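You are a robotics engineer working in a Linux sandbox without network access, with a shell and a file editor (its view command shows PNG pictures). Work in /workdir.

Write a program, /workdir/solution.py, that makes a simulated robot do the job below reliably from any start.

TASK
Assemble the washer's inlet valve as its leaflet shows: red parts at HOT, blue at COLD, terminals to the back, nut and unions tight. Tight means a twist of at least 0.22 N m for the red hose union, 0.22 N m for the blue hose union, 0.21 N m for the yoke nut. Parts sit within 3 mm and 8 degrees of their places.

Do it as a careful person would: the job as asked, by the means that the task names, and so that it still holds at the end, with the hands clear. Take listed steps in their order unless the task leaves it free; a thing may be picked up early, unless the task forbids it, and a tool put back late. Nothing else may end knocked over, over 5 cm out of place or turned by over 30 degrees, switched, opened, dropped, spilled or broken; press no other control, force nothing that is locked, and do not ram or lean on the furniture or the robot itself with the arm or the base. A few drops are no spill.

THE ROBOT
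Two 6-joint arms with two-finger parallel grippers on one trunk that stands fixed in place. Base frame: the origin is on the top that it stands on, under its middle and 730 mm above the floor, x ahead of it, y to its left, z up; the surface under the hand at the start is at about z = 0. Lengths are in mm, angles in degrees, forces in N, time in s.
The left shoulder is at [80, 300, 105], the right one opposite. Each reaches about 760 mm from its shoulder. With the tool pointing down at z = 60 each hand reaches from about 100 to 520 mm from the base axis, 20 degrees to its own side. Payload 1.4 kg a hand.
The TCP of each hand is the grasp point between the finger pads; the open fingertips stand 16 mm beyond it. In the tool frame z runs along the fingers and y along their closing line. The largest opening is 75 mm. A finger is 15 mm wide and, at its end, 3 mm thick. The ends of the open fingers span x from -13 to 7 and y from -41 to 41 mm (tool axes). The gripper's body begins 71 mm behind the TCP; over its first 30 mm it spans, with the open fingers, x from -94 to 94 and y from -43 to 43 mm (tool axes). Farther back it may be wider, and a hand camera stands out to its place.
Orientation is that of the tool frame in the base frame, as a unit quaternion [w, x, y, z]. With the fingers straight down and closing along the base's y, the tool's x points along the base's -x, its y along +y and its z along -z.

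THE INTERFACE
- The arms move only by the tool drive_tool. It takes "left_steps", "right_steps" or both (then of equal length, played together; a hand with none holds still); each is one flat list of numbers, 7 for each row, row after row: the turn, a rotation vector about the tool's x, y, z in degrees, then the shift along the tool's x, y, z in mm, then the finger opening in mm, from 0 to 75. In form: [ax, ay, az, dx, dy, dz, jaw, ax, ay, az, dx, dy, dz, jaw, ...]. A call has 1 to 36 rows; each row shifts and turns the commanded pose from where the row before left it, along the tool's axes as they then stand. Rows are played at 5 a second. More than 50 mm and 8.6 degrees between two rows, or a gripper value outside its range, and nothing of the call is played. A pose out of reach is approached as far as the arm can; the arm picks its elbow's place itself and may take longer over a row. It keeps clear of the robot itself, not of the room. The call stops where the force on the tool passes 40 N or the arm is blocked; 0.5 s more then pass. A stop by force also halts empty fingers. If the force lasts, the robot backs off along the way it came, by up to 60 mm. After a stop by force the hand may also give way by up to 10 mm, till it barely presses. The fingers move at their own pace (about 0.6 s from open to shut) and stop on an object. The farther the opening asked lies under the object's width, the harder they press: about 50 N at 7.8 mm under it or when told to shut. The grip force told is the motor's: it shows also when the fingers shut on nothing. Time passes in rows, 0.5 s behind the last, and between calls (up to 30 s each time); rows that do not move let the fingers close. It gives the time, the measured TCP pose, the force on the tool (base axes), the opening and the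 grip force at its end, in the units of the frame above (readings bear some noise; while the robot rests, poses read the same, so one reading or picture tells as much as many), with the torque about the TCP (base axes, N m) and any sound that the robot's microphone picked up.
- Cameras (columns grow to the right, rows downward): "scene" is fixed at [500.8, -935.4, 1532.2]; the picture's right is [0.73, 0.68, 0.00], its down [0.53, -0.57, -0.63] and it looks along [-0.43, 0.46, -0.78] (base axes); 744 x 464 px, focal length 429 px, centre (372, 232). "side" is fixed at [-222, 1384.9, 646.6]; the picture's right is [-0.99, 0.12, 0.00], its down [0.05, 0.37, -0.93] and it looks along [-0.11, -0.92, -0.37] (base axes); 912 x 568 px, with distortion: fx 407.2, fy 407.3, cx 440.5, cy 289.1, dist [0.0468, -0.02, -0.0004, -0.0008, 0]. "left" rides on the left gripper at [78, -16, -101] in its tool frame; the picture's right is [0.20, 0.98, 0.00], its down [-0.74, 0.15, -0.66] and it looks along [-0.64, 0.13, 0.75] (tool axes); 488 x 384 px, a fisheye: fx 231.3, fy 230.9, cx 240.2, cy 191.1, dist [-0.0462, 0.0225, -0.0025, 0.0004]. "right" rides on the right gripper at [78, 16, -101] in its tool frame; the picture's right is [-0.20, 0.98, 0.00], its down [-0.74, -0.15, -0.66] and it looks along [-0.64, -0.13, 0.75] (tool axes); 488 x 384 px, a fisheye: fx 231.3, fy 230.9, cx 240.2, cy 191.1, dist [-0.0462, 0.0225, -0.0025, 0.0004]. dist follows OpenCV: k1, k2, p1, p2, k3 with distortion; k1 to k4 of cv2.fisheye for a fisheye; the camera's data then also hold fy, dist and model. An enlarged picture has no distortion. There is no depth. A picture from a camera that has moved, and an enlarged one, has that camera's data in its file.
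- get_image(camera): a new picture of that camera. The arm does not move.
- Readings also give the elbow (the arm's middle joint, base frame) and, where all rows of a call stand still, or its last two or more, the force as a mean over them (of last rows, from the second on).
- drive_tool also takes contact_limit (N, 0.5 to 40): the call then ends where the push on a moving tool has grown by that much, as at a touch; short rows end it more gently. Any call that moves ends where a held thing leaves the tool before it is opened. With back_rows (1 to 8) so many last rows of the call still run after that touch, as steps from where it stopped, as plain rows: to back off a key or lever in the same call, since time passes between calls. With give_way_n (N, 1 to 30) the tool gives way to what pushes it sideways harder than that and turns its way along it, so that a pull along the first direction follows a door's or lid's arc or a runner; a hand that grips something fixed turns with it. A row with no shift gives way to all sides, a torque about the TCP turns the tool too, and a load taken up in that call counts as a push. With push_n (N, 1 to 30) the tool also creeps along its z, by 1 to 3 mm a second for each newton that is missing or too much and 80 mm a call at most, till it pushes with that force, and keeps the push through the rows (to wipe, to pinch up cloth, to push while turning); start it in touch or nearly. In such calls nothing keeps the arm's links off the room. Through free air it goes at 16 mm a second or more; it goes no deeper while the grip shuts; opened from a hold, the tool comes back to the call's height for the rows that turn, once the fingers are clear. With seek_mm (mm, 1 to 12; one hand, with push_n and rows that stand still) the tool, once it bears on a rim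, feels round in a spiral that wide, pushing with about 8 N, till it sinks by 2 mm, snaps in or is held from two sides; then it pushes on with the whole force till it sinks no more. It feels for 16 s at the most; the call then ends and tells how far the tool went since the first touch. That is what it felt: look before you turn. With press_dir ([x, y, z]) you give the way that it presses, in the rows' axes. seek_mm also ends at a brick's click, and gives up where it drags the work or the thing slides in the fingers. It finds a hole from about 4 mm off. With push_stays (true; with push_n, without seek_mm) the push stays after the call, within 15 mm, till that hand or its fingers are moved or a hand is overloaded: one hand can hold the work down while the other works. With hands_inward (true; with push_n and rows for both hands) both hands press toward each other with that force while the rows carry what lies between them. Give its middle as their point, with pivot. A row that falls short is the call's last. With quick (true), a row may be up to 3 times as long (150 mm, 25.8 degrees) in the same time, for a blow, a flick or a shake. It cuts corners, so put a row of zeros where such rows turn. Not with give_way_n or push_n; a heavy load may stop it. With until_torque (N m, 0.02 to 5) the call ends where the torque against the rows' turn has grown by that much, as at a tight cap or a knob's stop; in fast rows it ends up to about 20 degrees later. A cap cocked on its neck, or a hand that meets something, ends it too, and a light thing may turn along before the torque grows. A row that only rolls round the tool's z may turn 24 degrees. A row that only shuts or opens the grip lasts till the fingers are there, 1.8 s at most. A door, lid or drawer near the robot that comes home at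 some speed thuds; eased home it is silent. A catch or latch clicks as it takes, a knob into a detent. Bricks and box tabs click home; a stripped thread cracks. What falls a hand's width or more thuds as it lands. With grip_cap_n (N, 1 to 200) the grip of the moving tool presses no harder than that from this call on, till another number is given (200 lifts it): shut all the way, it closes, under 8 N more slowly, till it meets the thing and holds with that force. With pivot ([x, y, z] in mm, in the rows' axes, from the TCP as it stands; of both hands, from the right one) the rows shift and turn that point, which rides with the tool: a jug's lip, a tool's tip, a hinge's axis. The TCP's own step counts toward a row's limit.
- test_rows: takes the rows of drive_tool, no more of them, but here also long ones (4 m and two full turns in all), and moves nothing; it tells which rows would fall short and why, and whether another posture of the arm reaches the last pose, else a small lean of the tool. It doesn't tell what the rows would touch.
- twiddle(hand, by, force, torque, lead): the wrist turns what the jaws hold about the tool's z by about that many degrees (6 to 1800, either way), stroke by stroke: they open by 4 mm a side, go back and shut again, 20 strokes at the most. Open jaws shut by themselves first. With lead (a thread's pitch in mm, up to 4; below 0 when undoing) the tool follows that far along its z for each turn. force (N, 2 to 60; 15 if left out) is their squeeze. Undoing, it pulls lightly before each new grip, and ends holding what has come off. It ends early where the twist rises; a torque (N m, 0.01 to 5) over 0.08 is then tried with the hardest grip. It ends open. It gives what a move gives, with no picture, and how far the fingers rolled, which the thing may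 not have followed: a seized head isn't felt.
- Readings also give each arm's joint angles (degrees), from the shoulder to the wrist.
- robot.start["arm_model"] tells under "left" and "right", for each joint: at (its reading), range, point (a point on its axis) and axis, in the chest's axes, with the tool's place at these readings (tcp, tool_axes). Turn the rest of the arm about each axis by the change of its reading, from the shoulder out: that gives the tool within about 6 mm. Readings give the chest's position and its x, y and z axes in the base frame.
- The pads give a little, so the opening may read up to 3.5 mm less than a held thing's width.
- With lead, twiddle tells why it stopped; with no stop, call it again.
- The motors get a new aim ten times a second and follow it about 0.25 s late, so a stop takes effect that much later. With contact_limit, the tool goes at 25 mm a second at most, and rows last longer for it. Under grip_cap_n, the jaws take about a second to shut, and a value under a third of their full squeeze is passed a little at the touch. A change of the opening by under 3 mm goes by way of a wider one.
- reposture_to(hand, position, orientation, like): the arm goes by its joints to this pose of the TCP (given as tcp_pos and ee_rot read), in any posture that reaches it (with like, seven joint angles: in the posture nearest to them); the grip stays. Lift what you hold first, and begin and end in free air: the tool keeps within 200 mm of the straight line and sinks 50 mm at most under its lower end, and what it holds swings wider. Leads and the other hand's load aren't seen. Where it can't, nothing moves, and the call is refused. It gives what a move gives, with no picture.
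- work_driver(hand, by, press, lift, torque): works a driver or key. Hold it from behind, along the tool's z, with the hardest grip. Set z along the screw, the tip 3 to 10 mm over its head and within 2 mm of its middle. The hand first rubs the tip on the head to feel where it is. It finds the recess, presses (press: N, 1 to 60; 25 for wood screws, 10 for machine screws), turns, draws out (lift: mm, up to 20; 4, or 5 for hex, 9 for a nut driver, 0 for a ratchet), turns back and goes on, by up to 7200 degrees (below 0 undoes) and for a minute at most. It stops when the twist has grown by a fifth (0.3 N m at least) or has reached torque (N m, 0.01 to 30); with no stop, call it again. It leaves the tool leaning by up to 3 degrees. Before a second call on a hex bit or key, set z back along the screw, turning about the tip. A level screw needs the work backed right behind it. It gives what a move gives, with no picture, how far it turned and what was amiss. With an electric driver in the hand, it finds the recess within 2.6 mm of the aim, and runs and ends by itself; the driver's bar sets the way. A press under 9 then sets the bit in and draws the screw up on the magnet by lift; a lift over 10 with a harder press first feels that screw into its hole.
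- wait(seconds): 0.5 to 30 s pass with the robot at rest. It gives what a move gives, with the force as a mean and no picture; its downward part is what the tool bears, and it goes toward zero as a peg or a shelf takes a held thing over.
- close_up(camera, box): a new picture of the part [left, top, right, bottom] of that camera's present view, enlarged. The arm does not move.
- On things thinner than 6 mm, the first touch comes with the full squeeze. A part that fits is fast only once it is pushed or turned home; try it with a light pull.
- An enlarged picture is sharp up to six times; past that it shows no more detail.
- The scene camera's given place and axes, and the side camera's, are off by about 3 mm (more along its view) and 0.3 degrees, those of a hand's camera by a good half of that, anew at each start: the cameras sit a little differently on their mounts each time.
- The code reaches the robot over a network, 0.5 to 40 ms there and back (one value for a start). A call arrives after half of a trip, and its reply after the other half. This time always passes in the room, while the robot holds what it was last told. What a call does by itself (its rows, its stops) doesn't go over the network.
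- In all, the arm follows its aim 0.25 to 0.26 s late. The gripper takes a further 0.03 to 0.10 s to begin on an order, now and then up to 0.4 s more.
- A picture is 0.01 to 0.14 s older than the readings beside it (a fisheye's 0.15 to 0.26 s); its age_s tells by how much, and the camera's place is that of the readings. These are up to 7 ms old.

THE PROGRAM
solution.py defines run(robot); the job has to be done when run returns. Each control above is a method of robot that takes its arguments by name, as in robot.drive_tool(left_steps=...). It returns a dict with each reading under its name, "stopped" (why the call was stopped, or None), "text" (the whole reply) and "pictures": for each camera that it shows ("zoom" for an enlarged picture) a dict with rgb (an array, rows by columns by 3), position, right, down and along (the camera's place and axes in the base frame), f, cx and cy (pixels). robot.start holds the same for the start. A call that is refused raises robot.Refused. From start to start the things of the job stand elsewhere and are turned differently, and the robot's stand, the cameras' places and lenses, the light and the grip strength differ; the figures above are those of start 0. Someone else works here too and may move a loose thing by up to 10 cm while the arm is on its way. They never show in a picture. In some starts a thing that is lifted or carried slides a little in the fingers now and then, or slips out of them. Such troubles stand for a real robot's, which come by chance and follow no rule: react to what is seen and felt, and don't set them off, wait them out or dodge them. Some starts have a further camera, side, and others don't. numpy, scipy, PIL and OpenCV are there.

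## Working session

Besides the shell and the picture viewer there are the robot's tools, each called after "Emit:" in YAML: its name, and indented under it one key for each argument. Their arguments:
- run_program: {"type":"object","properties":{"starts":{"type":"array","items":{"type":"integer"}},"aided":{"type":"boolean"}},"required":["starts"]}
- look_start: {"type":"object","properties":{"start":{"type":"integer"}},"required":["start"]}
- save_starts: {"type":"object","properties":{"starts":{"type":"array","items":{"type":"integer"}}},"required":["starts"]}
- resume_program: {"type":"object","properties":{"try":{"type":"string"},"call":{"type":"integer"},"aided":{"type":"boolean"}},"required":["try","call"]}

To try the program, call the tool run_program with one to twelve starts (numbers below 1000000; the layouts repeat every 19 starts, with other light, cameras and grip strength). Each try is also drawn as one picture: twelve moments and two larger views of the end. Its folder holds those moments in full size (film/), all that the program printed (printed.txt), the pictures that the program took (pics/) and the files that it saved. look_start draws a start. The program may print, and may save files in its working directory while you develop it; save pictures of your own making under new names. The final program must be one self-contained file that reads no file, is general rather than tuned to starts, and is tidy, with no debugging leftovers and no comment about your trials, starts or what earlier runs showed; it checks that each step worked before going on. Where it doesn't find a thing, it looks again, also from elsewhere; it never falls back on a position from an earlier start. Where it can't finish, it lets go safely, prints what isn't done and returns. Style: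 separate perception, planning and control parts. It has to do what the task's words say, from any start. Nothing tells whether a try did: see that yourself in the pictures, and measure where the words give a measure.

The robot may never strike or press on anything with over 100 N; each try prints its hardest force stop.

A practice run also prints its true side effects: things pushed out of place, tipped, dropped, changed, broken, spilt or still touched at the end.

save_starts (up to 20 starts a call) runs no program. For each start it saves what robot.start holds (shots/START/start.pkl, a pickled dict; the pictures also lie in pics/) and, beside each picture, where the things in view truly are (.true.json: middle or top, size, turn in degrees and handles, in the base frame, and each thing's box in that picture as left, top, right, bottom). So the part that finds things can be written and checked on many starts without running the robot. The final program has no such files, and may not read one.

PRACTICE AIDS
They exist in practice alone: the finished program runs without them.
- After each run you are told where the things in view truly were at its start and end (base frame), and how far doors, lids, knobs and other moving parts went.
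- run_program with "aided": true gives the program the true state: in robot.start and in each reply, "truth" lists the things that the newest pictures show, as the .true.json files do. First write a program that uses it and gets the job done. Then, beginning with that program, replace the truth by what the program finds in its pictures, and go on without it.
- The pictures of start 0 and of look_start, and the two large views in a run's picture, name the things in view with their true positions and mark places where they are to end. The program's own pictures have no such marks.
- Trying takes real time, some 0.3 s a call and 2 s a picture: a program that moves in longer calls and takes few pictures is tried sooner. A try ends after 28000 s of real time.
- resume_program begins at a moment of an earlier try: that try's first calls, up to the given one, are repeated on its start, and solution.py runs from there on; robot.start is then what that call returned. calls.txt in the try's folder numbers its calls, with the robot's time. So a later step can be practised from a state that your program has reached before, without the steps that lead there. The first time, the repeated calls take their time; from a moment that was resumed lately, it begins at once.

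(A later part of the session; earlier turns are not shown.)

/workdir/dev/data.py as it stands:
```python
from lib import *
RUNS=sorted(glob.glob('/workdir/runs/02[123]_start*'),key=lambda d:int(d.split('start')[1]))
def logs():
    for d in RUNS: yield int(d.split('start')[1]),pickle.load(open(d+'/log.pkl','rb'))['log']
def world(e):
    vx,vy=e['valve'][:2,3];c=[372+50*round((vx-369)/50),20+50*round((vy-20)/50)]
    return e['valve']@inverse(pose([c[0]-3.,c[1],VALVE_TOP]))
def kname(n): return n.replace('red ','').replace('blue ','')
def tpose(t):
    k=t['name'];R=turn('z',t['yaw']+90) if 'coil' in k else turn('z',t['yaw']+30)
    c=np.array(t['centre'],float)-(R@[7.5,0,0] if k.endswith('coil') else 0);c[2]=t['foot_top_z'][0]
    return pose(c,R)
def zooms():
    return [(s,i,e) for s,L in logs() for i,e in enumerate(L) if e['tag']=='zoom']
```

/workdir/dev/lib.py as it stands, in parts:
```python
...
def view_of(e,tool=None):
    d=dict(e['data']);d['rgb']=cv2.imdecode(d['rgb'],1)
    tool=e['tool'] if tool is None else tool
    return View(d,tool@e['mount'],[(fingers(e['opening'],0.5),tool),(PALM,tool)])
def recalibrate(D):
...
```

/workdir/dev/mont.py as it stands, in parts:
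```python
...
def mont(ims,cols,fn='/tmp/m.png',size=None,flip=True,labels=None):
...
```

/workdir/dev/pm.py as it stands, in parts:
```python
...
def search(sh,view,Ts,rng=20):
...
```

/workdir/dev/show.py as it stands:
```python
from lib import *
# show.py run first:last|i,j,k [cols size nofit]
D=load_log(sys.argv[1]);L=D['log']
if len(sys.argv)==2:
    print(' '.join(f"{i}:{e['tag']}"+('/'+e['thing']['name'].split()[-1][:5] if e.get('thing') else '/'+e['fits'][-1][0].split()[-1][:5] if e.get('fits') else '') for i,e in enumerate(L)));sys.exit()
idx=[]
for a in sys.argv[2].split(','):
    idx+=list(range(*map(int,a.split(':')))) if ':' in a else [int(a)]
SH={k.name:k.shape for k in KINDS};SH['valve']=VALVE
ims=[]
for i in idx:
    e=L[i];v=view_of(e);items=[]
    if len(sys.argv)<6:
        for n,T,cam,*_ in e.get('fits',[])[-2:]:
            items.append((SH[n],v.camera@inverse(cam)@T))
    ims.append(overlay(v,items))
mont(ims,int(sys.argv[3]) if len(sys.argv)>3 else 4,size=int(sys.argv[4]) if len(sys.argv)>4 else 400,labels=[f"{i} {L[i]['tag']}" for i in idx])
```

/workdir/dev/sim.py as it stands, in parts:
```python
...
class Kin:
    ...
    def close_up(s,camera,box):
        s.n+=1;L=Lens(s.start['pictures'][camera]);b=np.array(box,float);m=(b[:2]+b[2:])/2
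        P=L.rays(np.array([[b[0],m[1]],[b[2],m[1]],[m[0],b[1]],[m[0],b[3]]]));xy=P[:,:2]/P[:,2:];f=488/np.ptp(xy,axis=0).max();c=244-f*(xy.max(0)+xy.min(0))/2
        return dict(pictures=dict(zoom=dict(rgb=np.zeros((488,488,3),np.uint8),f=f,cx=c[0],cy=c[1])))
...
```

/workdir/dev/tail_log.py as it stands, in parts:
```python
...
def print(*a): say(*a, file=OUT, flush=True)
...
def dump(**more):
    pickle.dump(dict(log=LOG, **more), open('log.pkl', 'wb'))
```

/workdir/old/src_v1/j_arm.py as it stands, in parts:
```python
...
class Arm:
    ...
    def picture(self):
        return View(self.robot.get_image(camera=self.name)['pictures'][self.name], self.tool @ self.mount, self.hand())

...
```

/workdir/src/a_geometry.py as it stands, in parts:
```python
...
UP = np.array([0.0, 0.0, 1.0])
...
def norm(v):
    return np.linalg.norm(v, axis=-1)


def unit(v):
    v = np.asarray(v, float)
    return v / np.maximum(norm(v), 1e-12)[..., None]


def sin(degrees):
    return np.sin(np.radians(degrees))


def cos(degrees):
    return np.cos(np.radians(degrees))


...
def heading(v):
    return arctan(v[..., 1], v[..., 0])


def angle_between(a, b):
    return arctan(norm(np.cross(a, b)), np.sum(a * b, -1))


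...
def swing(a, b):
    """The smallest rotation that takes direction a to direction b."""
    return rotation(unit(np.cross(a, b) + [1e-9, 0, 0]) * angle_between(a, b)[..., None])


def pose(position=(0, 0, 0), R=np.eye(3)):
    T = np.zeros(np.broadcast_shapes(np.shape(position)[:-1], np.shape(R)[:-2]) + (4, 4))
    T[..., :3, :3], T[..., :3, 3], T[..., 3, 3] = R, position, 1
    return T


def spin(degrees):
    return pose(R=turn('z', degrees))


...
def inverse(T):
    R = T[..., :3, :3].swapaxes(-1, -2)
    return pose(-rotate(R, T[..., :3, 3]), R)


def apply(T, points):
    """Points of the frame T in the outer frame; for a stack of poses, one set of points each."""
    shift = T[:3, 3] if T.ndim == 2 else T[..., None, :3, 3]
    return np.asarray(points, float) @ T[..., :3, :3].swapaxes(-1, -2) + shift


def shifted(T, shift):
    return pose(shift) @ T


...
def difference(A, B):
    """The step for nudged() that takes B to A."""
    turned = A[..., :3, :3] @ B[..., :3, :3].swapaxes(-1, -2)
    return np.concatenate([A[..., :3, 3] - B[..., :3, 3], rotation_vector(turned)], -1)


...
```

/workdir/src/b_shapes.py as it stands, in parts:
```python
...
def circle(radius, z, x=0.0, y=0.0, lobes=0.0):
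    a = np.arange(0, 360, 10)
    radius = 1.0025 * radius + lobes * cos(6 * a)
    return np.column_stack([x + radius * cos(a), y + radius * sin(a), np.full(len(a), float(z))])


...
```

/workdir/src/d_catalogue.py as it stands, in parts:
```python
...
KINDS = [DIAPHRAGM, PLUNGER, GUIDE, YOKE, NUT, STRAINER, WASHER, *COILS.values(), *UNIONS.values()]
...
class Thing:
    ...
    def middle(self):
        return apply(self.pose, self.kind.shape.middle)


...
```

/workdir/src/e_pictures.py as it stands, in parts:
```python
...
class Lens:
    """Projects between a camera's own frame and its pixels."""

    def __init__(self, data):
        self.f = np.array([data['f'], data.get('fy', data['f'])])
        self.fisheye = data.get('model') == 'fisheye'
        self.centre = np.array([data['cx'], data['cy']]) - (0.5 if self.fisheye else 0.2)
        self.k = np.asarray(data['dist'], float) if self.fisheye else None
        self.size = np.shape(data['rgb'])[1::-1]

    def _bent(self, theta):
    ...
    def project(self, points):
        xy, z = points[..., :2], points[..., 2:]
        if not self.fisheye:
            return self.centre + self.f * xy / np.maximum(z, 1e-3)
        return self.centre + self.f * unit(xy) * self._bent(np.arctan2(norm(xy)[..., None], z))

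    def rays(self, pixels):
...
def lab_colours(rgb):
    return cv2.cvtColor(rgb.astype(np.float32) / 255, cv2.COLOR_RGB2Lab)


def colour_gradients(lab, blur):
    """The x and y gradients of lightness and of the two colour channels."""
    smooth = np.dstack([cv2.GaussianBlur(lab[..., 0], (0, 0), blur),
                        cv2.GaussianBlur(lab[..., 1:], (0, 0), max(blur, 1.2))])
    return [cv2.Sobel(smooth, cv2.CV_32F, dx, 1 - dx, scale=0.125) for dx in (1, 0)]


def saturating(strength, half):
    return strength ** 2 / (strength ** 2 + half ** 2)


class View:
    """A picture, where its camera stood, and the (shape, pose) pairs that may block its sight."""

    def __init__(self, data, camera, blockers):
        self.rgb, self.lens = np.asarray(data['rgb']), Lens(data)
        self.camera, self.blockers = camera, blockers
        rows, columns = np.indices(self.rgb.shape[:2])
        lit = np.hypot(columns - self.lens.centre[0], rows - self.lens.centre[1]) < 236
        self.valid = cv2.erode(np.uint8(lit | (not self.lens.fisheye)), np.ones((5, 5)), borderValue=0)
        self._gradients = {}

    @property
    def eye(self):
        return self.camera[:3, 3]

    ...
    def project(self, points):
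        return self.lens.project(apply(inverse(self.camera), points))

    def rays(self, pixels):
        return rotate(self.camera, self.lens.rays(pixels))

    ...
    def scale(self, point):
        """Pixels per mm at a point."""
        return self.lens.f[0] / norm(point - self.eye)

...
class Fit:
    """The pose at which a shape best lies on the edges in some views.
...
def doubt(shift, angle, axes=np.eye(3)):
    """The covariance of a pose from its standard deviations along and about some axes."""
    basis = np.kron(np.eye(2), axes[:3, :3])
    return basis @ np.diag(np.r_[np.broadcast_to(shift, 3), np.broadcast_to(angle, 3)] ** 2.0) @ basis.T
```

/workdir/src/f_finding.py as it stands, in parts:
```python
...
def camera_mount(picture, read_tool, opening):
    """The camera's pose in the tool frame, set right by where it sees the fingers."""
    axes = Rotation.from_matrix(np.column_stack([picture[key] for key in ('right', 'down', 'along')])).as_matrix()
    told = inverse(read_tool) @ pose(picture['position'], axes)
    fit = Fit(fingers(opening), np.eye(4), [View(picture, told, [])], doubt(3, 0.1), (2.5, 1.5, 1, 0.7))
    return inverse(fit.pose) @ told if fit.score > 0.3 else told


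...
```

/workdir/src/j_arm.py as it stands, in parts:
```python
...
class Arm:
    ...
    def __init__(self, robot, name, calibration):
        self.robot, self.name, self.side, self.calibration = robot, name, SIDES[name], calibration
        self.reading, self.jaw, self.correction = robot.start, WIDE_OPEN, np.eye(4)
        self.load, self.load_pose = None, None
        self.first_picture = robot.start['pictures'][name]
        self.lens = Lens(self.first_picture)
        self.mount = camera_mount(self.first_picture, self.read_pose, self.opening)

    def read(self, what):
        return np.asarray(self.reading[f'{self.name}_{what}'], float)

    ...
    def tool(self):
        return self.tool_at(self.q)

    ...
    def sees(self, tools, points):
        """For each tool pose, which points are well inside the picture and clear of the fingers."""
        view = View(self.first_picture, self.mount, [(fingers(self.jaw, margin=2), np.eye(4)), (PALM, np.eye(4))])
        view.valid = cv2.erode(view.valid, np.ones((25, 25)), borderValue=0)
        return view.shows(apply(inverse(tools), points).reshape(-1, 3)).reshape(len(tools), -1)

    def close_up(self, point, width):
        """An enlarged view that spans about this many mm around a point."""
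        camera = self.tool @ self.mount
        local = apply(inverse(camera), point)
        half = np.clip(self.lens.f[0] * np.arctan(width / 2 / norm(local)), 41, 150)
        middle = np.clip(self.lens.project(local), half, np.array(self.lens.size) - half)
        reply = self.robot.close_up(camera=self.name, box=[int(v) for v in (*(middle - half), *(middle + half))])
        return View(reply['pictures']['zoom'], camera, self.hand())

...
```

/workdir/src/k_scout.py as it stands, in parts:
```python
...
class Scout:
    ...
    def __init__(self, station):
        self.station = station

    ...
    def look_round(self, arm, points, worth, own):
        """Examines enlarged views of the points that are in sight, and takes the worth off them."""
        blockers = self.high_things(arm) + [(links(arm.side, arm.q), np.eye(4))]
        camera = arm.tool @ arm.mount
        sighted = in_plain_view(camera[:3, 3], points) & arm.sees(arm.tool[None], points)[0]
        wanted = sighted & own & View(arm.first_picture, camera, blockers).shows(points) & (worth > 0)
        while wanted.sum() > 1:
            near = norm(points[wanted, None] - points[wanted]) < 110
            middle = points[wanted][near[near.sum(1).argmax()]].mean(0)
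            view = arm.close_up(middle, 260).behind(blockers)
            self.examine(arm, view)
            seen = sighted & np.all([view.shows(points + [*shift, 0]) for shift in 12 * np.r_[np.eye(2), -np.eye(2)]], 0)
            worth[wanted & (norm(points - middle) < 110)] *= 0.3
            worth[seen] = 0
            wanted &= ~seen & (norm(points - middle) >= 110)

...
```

View /tmp/m.png

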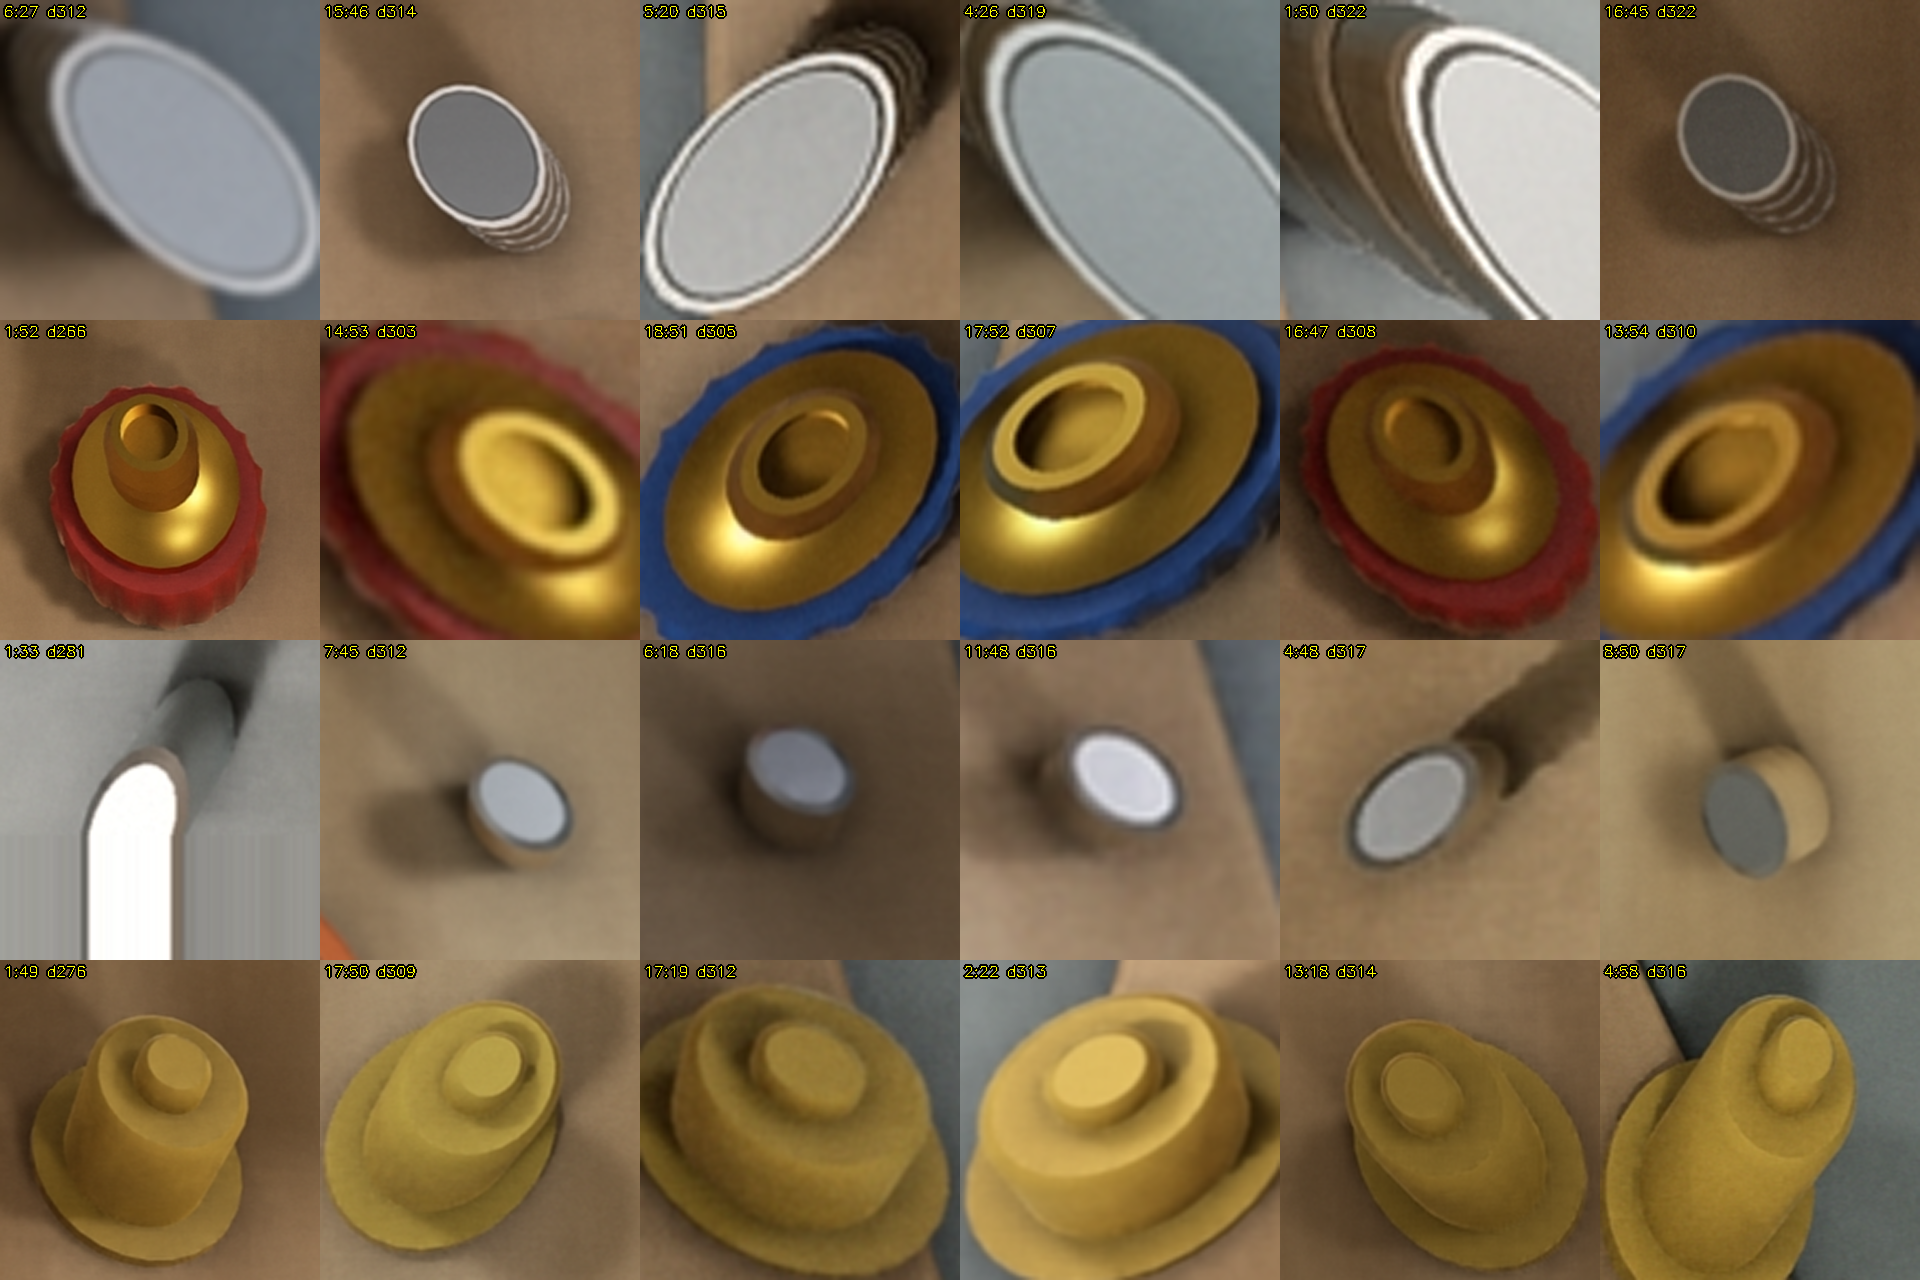

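```bash
cd /workdir && python3 - <<'E'
import re
s=open('src/e_pictures.py').read()
s=s.replace('''    def __init__(self, data, camera, blockers):
        self.rgb, self.lens = np.asarray(data['rgb']), Lens(data)
        self.camera, self.blockers = camera, blockers
        rows, columns = np.indices(self.rgb.shape[:2])
        lit = np.hypot(columns - self.lens.centre[0], rows - self.lens.centre[1]) < 236
        self.valid = cv2.erode(np.uint8(lit | (not self.lens.fisheye)), np.ones((5, 5)), borderValue=0)
        self._gradients = {}
''','''    def __init__(self, rgb, lens, camera, blockers, valid):
        self.rgb, self.lens, self.camera, self.blockers = rgb, lens, camera, blockers
        self.valid = cv2.erode(np.uint8(valid), np.ones((5, 5)), borderValue=0)
        self._gradients = {}

    @classmethod
    def whole(cls, picture, camera, blockers):
        """The view of a fisheye picture; its corners are dark."""
        lens, (rows, columns) = Lens.of(picture), np.indices(picture['rgb'].shape[:2])
        return cls(picture['rgb'], lens, camera, blockers, np.hypot(columns - lens.centre[0], rows - lens.centre[1]) < 236)

    @classmethod
    def enlarged(cls, picture, camera, blockers):
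        """The view of an enlarged picture, as if the camera had been turned towards its middle."""
        return cls(picture['rgb'], Lens.of(picture), camera, blockers, np.ones(picture['rgb'].shape[:2])).straightened()

    def straightened(self):
        height, width = self.valid.shape
        pixels = np.float32([[0, 0], [width, 0], [width, height], [0, height]])
        corners = self.lens.rays(pixels)
        R = swing(UP, unit(corners.sum(0)))
        flat = Lens([1, 1], [0, 0]).project(corners @ R)
        f = np.sqrt(height * width / cv2.contourArea(np.float32(flat)))
        lens, size = Lens([f, f], -f * flat.min(0)), np.int32(f * np.ptp(flat, axis=0))
        warp = cv2.getPerspectiveTransform(pixels, np.float32(lens.project(corners @ R)))
        rgb = cv2.warpPerspective(self.rgb, warp, size, flags=cv2.INTER_CUBIC, borderMode=cv2.BORDER_REPLICATE)
        return View(rgb, lens, self.camera @ pose(R=R), self.blockers, cv2.warpPerspective(self.valid, warp, size))
''')
s=s.replace('''    def __init__(self, data):
        self.f = np.array([data['f'], data.get('fy', data['f'])])
        self.fisheye = data.get('model') == 'fisheye'
        self.centre = np.array([data['cx'], data['cy']]) - (0.5 if self.fisheye else 0.2)
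        self.k = np.asarray(data['dist'], float) if self.fisheye else None
        self.size = np.shape(data['rgb'])[1::-1]
''','''    def __init__(self, f, centre, k=None):
        self.f, self.centre, self.k, self.fisheye = np.array(f), np.array(centre), k, k is not None

    @classmethod
    def of(cls, picture):
        f, centre = [picture['f'], picture.get('fy', picture['f'])], np.array([picture['cx'], picture['cy']])
        return cls(f, centre - 0.5, picture['dist']) if picture.get('model') == 'fisheye' else cls(f, centre - 0.2)
''')
open('src/e_pictures.py','w').write(s)
s=open('src/f_finding.py').read()
s=s.replace("[View(picture, told, [])]","[View.whole(picture, told, [])]");open('src/f_finding.py','w').write(s)
for f in ('src/h_planning.py','src/j_arm.py','src/k_scout.py'):
    s=open(f).read()
    s=s.replace("View(arm.first_picture","View.whole(arm.first_picture").replace("View(self.first_picture","View.whole(self.first_picture")
    s=s.replace("Lens(self.first_picture)","Lens.of(self.first_picture)").replace("np.array(self.lens.size) - half","np.array(self.first_picture['rgb'].shape[1::-1]) - half")
    s=s.replace("return View(reply['pictures']['zoom']","return View.enlarged(reply['pictures']['zoom']")
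    open(f,'w').write(s)
s=open('dev/lib.py').read()
s=s.replace("return View(d,tool@e['mount']","return View.enlarged(d,tool@e['mount']");open('dev/lib.py','w').write(s)
s=open('dev/sim.py').read()
s=s.replace("Lens(s.start","Lens.of(s.start");open('dev/sim.py','w').write(s)
E
cd dev; export OMP_NUM_THREADS=1 OPENBLAS_NUM_THREADS=1; python3 - <<'E'
from data import *
Z=zooms();seen={}
for s,i,e in Z:
    t=e['thing']
    if t['tilt']<3: seen.setdefault(t['name'],[]).append((t['size'],t['foot_top_z']))
for k,v in seen.items(): print(k,len(v),v[:3])
print(Z[0][2]['thing'])
e=Z[0][2];print({k:v for k,v in e['data'].items() if k!='rgb'})
E
python3 show.py 022_start7 nofit 2>/dev/null; python3 show.py 022_start7; python3 - <<'E'
from data import *
L=dict(logs())[7]
ims=[view_of(e).rgb*view_of(e).valid[...,None] for e in L if e['tag']=='survey'][:15]
print([x.shape for x in ims])
mont(ims,5,size=380)
E
```

```text
plunger guide 34 [([33.0, 31.0, 46.0], [12.0, 58.0]), ([33.0, 31.0, 46.0], [12.0, 58.0]), ([33.0, 31.0, 46.0], [12.0, 58.0])]
hose washer 38 [([26.0, 24.0, 4.0], [20.0, 24.0]), ([26.0, 24.0, 4.0], [20.0, 24.0]), ([26.0, 24.0, 4.0], [20.0, 24.0])]
coil yoke 19 [([124.0, 26.0, 4.0], [20.0, 24.0]), ([124.0, 26.0, 4.0], [20.0, 24.0]), ([124.0, 26.0, 4.0], [20.0, 24.0])]
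diaphragm 32 [([26.0, 26.0, 16.0], [12.0, 28.0]), ([26.0, 26.0, 16.0], [12.0, 28.0]), ([26.0, 26.0, 16.0], [12.0, 28.0])]
strainer 37 [([17.0, 17.0, 31.0], [12.0, 43.0]), ([17.0, 17.0, 31.0], [12.0, 43.0]), ([17.0, 17.0, 31.0], [12.0, 43.0])]
plunger 38 [([10.0, 10.0, 28.0], [12.0, 40.0]), ([10.0, 10.0, 28.0], [12.0, 40.0]), ([10.0, 10.0, 28.0], [12.0, 40.0])]
blue coil 15 [([38.0, 53.0, 34.0], [12.0, 47.0]), ([38.0, 53.0, 34.0], [12.0, 47.0]), ([38.0, 53.0, 34.0], [12.0, 47.0])]
yoke nut 16 [([28.0, 28.0, 17.0], [12.0, 29.0]), ([28.0, 28.0, 17.0], [12.0, 29.0]), ([28.0, 28.0, 17.0], [12.0, 29.0])]
red hose union 19 [([36.0, 36.0, 45.0], [12.0, 57.0]), ([36.0, 36.0, 45.0], [12.0, 57.0]), ([36.0, 36.0, 45.0], [12.0, 57.0])]
red coil 16 [([38.0, 53.0, 34.0], [12.0, 47.0]), ([38.0, 53.0, 34.0], [0.0, 35.0]), ([38.0, 53.0, 34.0], [12.0, 47.0])]
blue hose union 13 [([36.0, 36.0, 45.0], [12.0, 57.0]), ([36.0, 36.0, 45.0], [12.0, 57.0]), ([36.0, 36.0, 45.0], [12.0, 57.0])]
{'name': 'plunger guide', 'centre': [389.0, 226.0, 35.0], 'size': [33.0, 31.0, 46.0], 'yaw': 58.0, 'tilt': 0, 'foot_top_z': [12.0, 58.0]}
{'position': array([255.1, 163.7, 333.3]), 'right': array([-0.85,  0.23, -0.47]), 'down': array([-0.1 ,  0.81,  0.57]), 'along': array([ 0.51,  0.54, -0.67]), 'f': 1005.4, 'cx': 36.6, 'cy': 737.6, 'age_s': 0.182}
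0:get_bearings/valve 1:get_bearings/valve 2:get_bearings/valve 3:get_bearings/valve 4:get_bearings/valve 5:get_bearings/valve 6:get_bearings/valve 7:get_bearings/valve 8:get_bearings/valve 9:get_bearings/valve 10:get_bearings/valve 11:get_bearings/valve 12:get_bearings/valve 13:get_bearings/valve 14:get_bearings/valve 15:get_bearings/valve 16:survey 17:zoom/plung 18:zoom/guide 19:zoom/washe 20:zoom/yoke 21:zoom/union 22:survey 23:zoom/strai 24:survey 25:survey 26:survey 27:zoom/coil 28:zoom/nut 29:survey 30:survey 31:zoom/strai 32:survey 33:zoom/diaph 34:survey 35:survey 36:survey 37:survey 38:zoom/diaph 39:survey 40:survey 41:survey 42:survey 43:survey 44:survey 45:zoom/plung 46:zoom/washe 47:zoom/union 48:survey 49:survey 50:zoom/guide 51:survey 52:survey 53:zoom/coil 54:survey 55:survey 56:survey 57:survey 58:survey 59:survey 60:survey 61:survey
[(633, 631, 3), (462, 658, 3), (721, 431, 3), (532, 483, 3), (552, 639, 3), (471, 589, 3), (650, 648, 3), (555, 518, 3), (490, 659, 3), (766, 425, 3), (519, 655, 3), (626, 625, 3), (490, 490, 3), (535, 658, 3), (706, 474, 3)]
```

View /tmp/m.png

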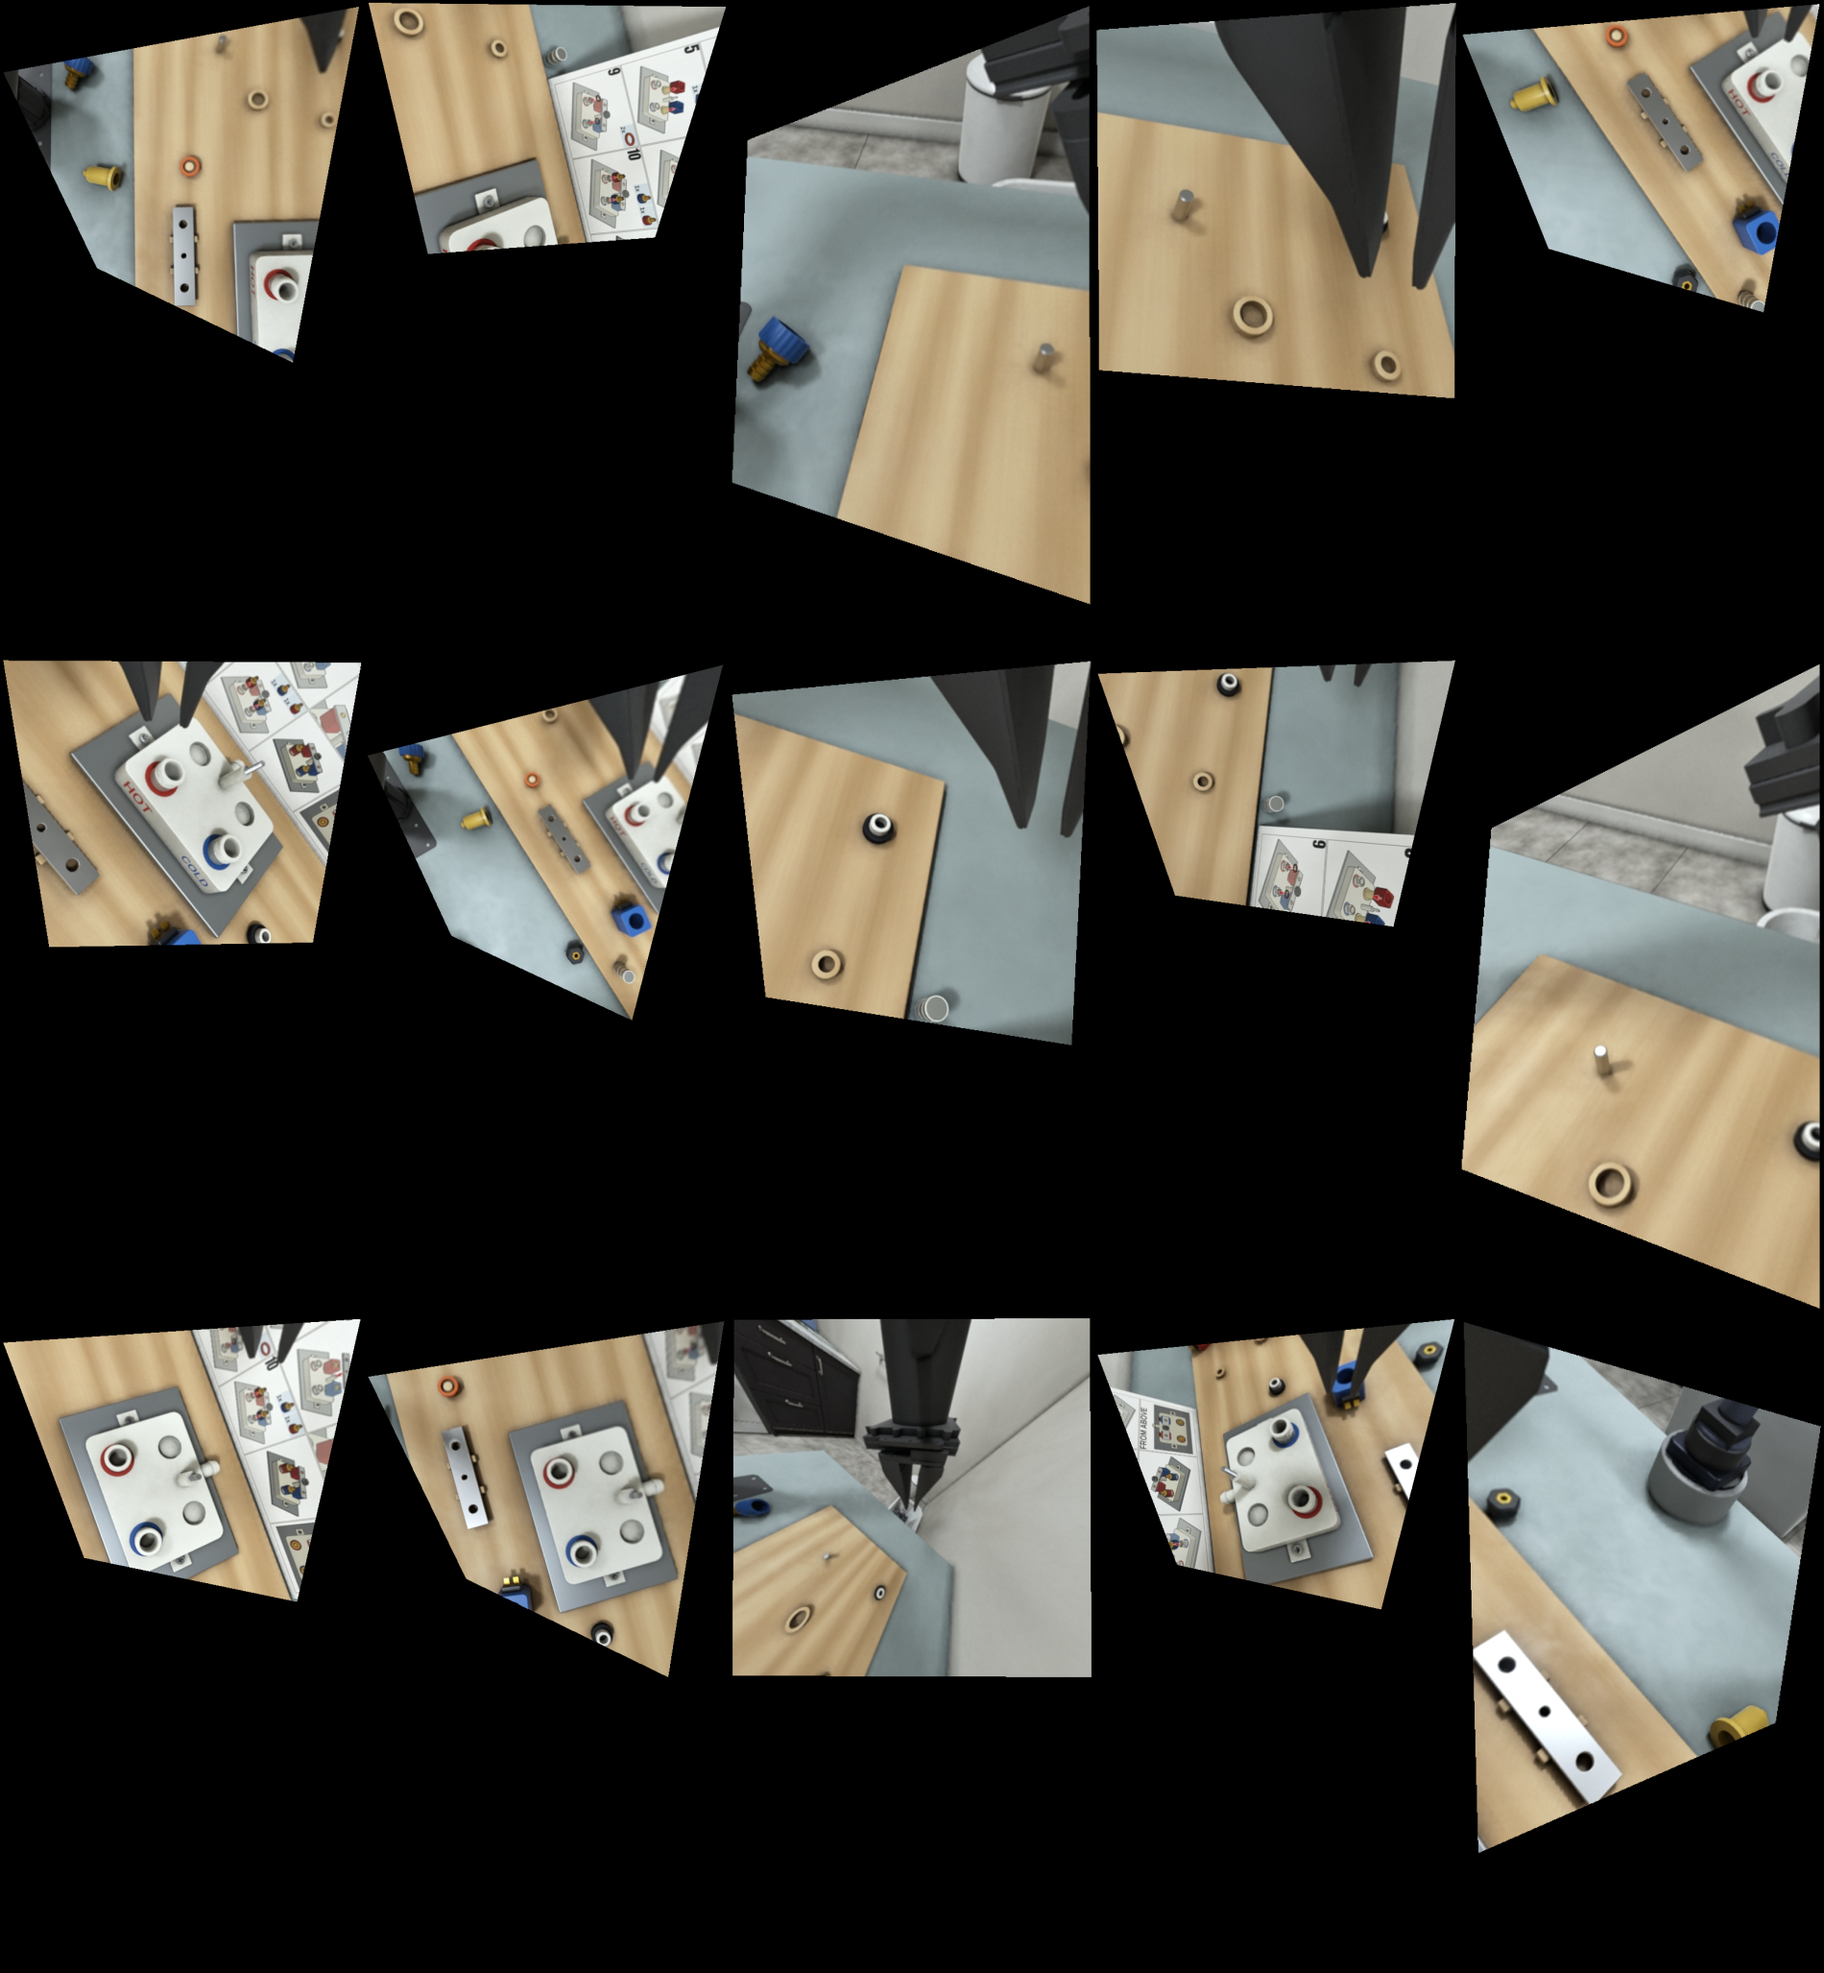

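```bash
cd /workdir/dev && cat > v2.py <<'E'
# gathers views with poses per kind -> /tmp/obs.pkl
from data import *
from pm import search
KN={k.name:k for k in KINDS}
obs=[]
for s,i,e in zooms():
    t=e['thing']
    if t['tilt']>2: continue
    v=view_of(e);k=KN[t['name']];T=world(e)@tpose(t)
    Ts=[T@spin(a) for a in range(0,60,10)] if 'nut' in k.name else [T]
    r=search(k.shape,v,Ts,10)
    if not r: continue
    f=Fit(k.shape,r[0][1],[v],doubt(1.5,(.3,.3,4)),(1.5,1,.5,.3))
    obs.append((kname(k.name),s,i,T,f.pose,f.score,r[0][0]))
pickle.dump(obs,open('/tmp/obs.pkl','wb'))
for k in sorted({o[0] for o in obs}):
    O=[o for o in obs if o[0]==k];d=np.array([difference(o[4],o[3])[:3] for o in O])
    print(k,len(O),'score',np.percentile([o[5] for o in O],[0,10,50,100]),'search',np.percentile([o[6] for o in O],[0,10,50]),'mean',d.mean(0),'sd',d.std(0),'max',np.abs(d).max(0))
E
export OMP_NUM_THREADS=1 OPENBLAS_NUM_THREADS=1; time python3 v2.py
```

```text
coil 31 score [0.53 0.58 0.7  0.8 ] search [0.67 0.75 0.85] mean [-0.51  0.17  0.05] sd [1.4  1.21 1.3 ] max [5.94 3.69 3.76]
coil yoke 19 score [0.52 0.61 0.82 0.89] search [0.65 0.7  0.91] mean [0.05 0.86 0.32] sd [1.11 0.83 0.59] max [2.33 2.76 1.51]
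diaphragm 29 score [0.75 0.8  0.86 0.93] search [0.87 0.89 0.92] mean [-0.48  0.15 -0.12] sd [1.19 1.62 1.21] max [4.58 5.27 2.68]
hose union 32 score [0.39 0.43 0.5  0.69] search [0.68 0.73 0.79] mean [-0.7   0.58  1.15] sd [1.32 1.13 1.3 ] max [4.5  3.54 3.92]
hose washer 37 score [0.56 0.6  0.74 0.86] search [0.89 0.93 0.95] mean [-0.69  0.26  3.66] sd [1.2  1.08 1.14] max [4.1  3.2  5.61]
plunger 38 score [0.3  0.39 0.52 0.73] search [0.31 0.44 0.58] mean [-0.48  0.27 -0.69] sd [1.22 1.23 0.74] max [3.85 4.16 3.21]
plunger guide 34 score [0.39 0.43 0.51 0.65] search [0.56 0.62 0.69] mean [-0.78 -0.06 -0.19] sd [1.47 1.07 1.58] max [4.73 2.42 4.31]
strainer 34 score [0.27 0.36 0.45 0.74] search [0.35 0.5  0.61] mean [-0.15  0.51 -0.09] sd [1.54 1.23 1.26] max [3.16 3.24 3.33]
yoke nut 14 score [0.68 0.7  0.76 0.88] search [0.74 0.82 0.87] mean [-0.02  0.28  1.46] sd [0.63 1.2  0.7 ] max [1.34 2.21 2.36]
real	0m28.795s
user	0m28.835s
sys	0m1.608s
```

```bash
cd /workdir/dev && cat > v3.py <<'E'
# heat map of circle edges in (r,z) and of the side silhouette
from data import *
import matplotlib
obs=pickle.load(open('/tmp/obs.pkl','rb'));LL=dict(logs())
KN={kname(k.name):k for k in KINDS}
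def heat(k,items):
    rs=np.arange(0,k.shape.vertices[:,0].max()+2,.1);zs=np.arange(-2,k.height+2,.1)
    Hs=np.zeros((2,len(zs),len(rs)));N=np.zeros_like(Hs)+1e-6
    R,Z=np.meshgrid(rs,zs)
    for v,T in items:
        gx,gy=colour_gradients(lab_colours(v.rgb),.7);eye=apply(inverse(T),v.eye);h=heading(eye)
        def samp(P,tan):
            u=v.project(apply(T,P));n=unit(v.project(apply(T,P+.01*tan))-u)@[[0,1],[-1,0]]
            x,y=np.float32(u[...,0]),np.float32(u[...,1]);a,b=(cv2.remap(g,x,y,cv2.INTER_CUBIC) for g in(gx,gy))
            ac=norm(a*n[...,:1]+b*n[...,1:]);al=norm(b*n[...,:1]-a*n[...,1:])
            return saturating(np.maximum(ac-al,0),5),cv2.remap(v.valid,x,y,0)
        for a in np.arange(-80,81,16)+h:
            s,ok=samp(np.dstack([R*cos(a),R*sin(a),Z]),np.array([-sin(a),cos(a),0]));Hs[0]+=s*ok;N[0]+=ok
        for sg in (1,-1):
            a=h+sg*np.degrees(np.arccos(np.clip(R/norm(eye[:2]),0,1)))
            s,ok=samp(np.dstack([R*cos(a),R*sin(a),Z]),UP);Hs[1]+=s*ok;N[1]+=ok
    ims=[]
    for H in Hs/N:
        im=cv2.applyColorMap(np.uint8(np.clip(H/H.max()*255,0,255)),cv2.COLORMAP_INFERNO)[...,::-1].copy()
        for so in k.shape.solids:
            for ring in so.rings: cv2.circle(im,(int(norm(ring[0,:2])*10),int((ring[0,2]+2)*10)),1,(0,255,0),-1)
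        for ring in k.shape.lines: cv2.circle(im,(int(norm(ring[0,:2])*10),int((ring[0,2]+2)*10)),3,(0,255,255),1)
        im[20::50,::5]=200;im[::5,::50]=200
        ims.append(im[::-1])
    return np.hstack(ims)
if __name__=='__main__':
    out=[]
    for n in sys.argv[1].split(','):
        items=[]
        for o in obs:
            if o[0]==n:
                v=view_of(LL[o[1]][o[2]]);T=o[4].copy();k=KN[n];c=apply(T,[0,0,k.height]);c0=apply(o[3],[0,0,k.height])
                T=shifted(T,unit(c-v.eye)*(norm(c0-v.eye)-norm(c-v.eye)))
                if angle_between(v.eye-c,UP)>15: items.append((v,T))
        out.append(heat(KN[n],items));print(n,len(items))
    H=max(x.shape[0] for x in out);M=np.hstack([np.pad(x,((H-x.shape[0],0),(0,10),(0,0))) for x in out])
    cv2.imwrite('/tmp/m.png',cv2.resize(M,None,fx=1900/M.shape[1],fy=1900/M.shape[1])[...,::-1])
E
sed -i '/import matplotlib/d' v3.py; export OMP_NUM_THREADS=1 OPENBLAS_NUM_THREADS=1; time python3 v3.py 'strainer,hose union,plunger guide'
```

```text
strainer 30
hose union 25
plunger guide 32
real	0m25.997s
user	0m25.277s
sys	0m1.235s
```

View /tmp/m.png

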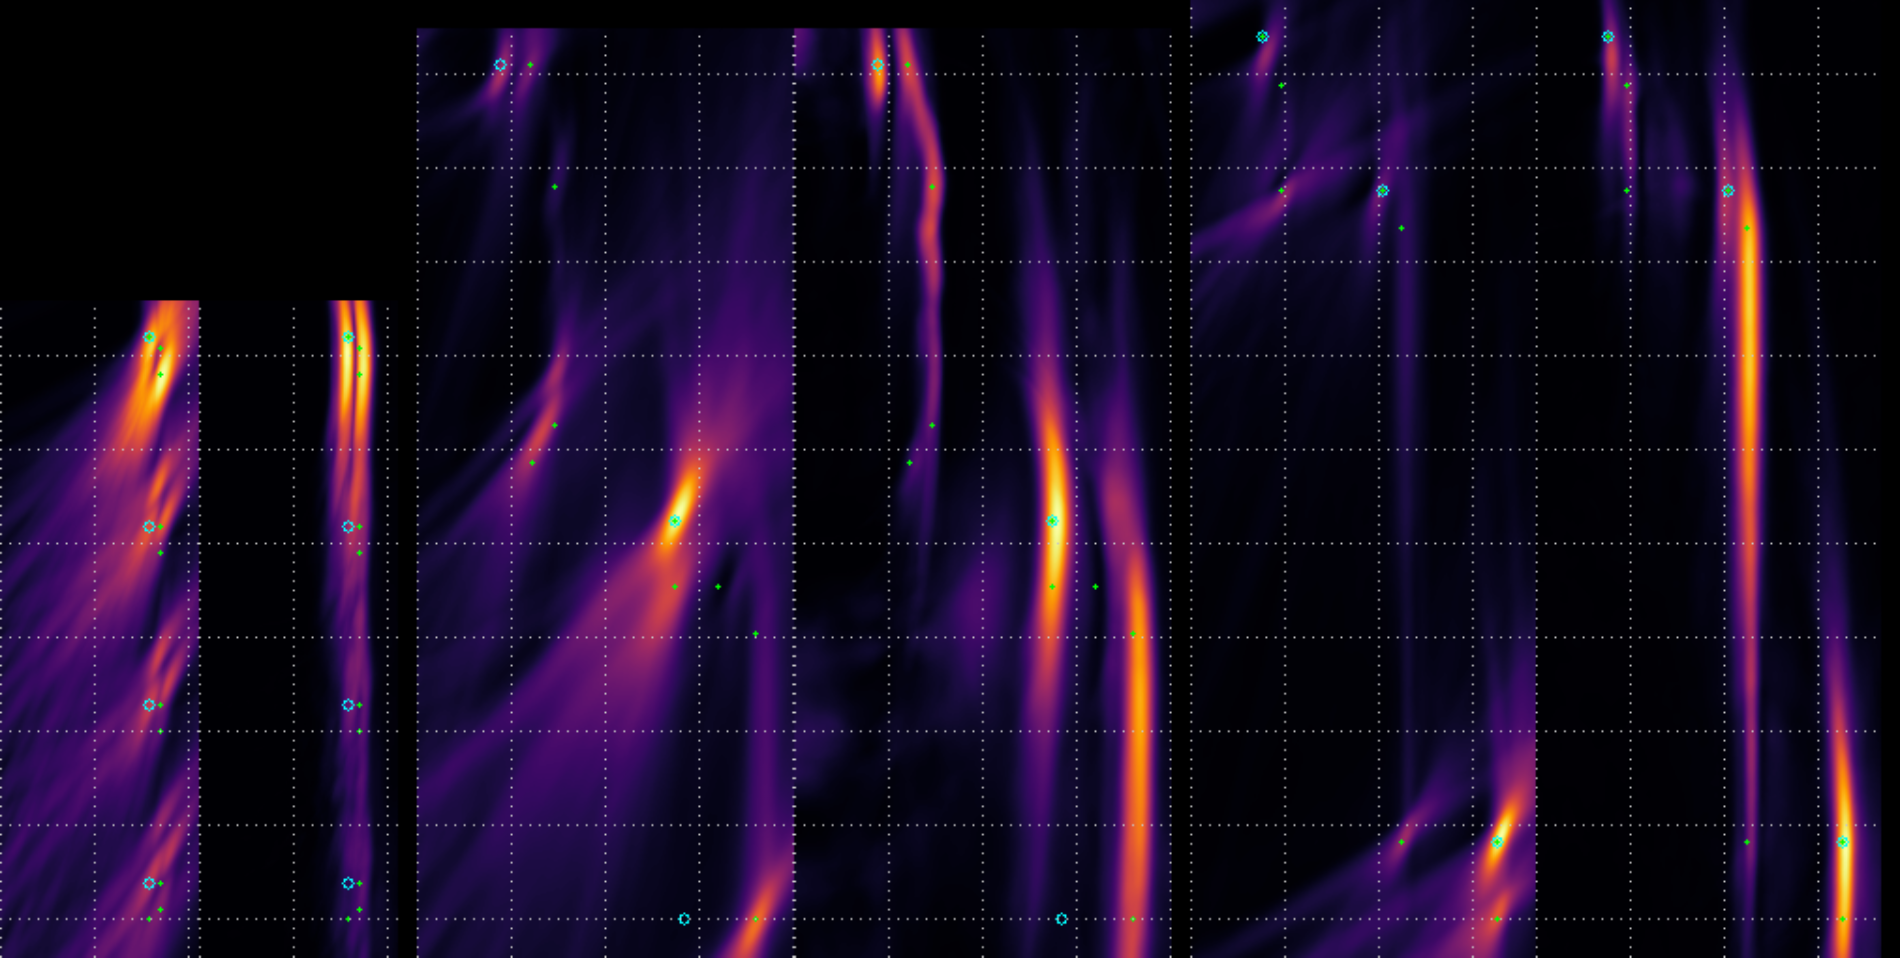

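```bash
cd /workdir/dev && cat > v4.py <<'E'
from data import *
ims=[];lab=[]
for s,i,e in zooms():
    t=e['thing']
    if t['tilt']>2:
        v=view_of(e);P=apply(world(e),t['centre']);u=v.project(P);r=int(v.scale(P)*36)
        ims.append(cv2.getRectSubPix(v.rgb,(2*r,2*r),tuple(map(float,u))));lab.append(f"{s}:{i} {t['name'][-6:]} t{t['tilt']}")
mont(ims,7,size=272,labels=lab)
E
export OMP_NUM_THREADS=1 OPENBLAS_NUM_THREADS=1; python3 v4.py
```

```text
(no output)
```

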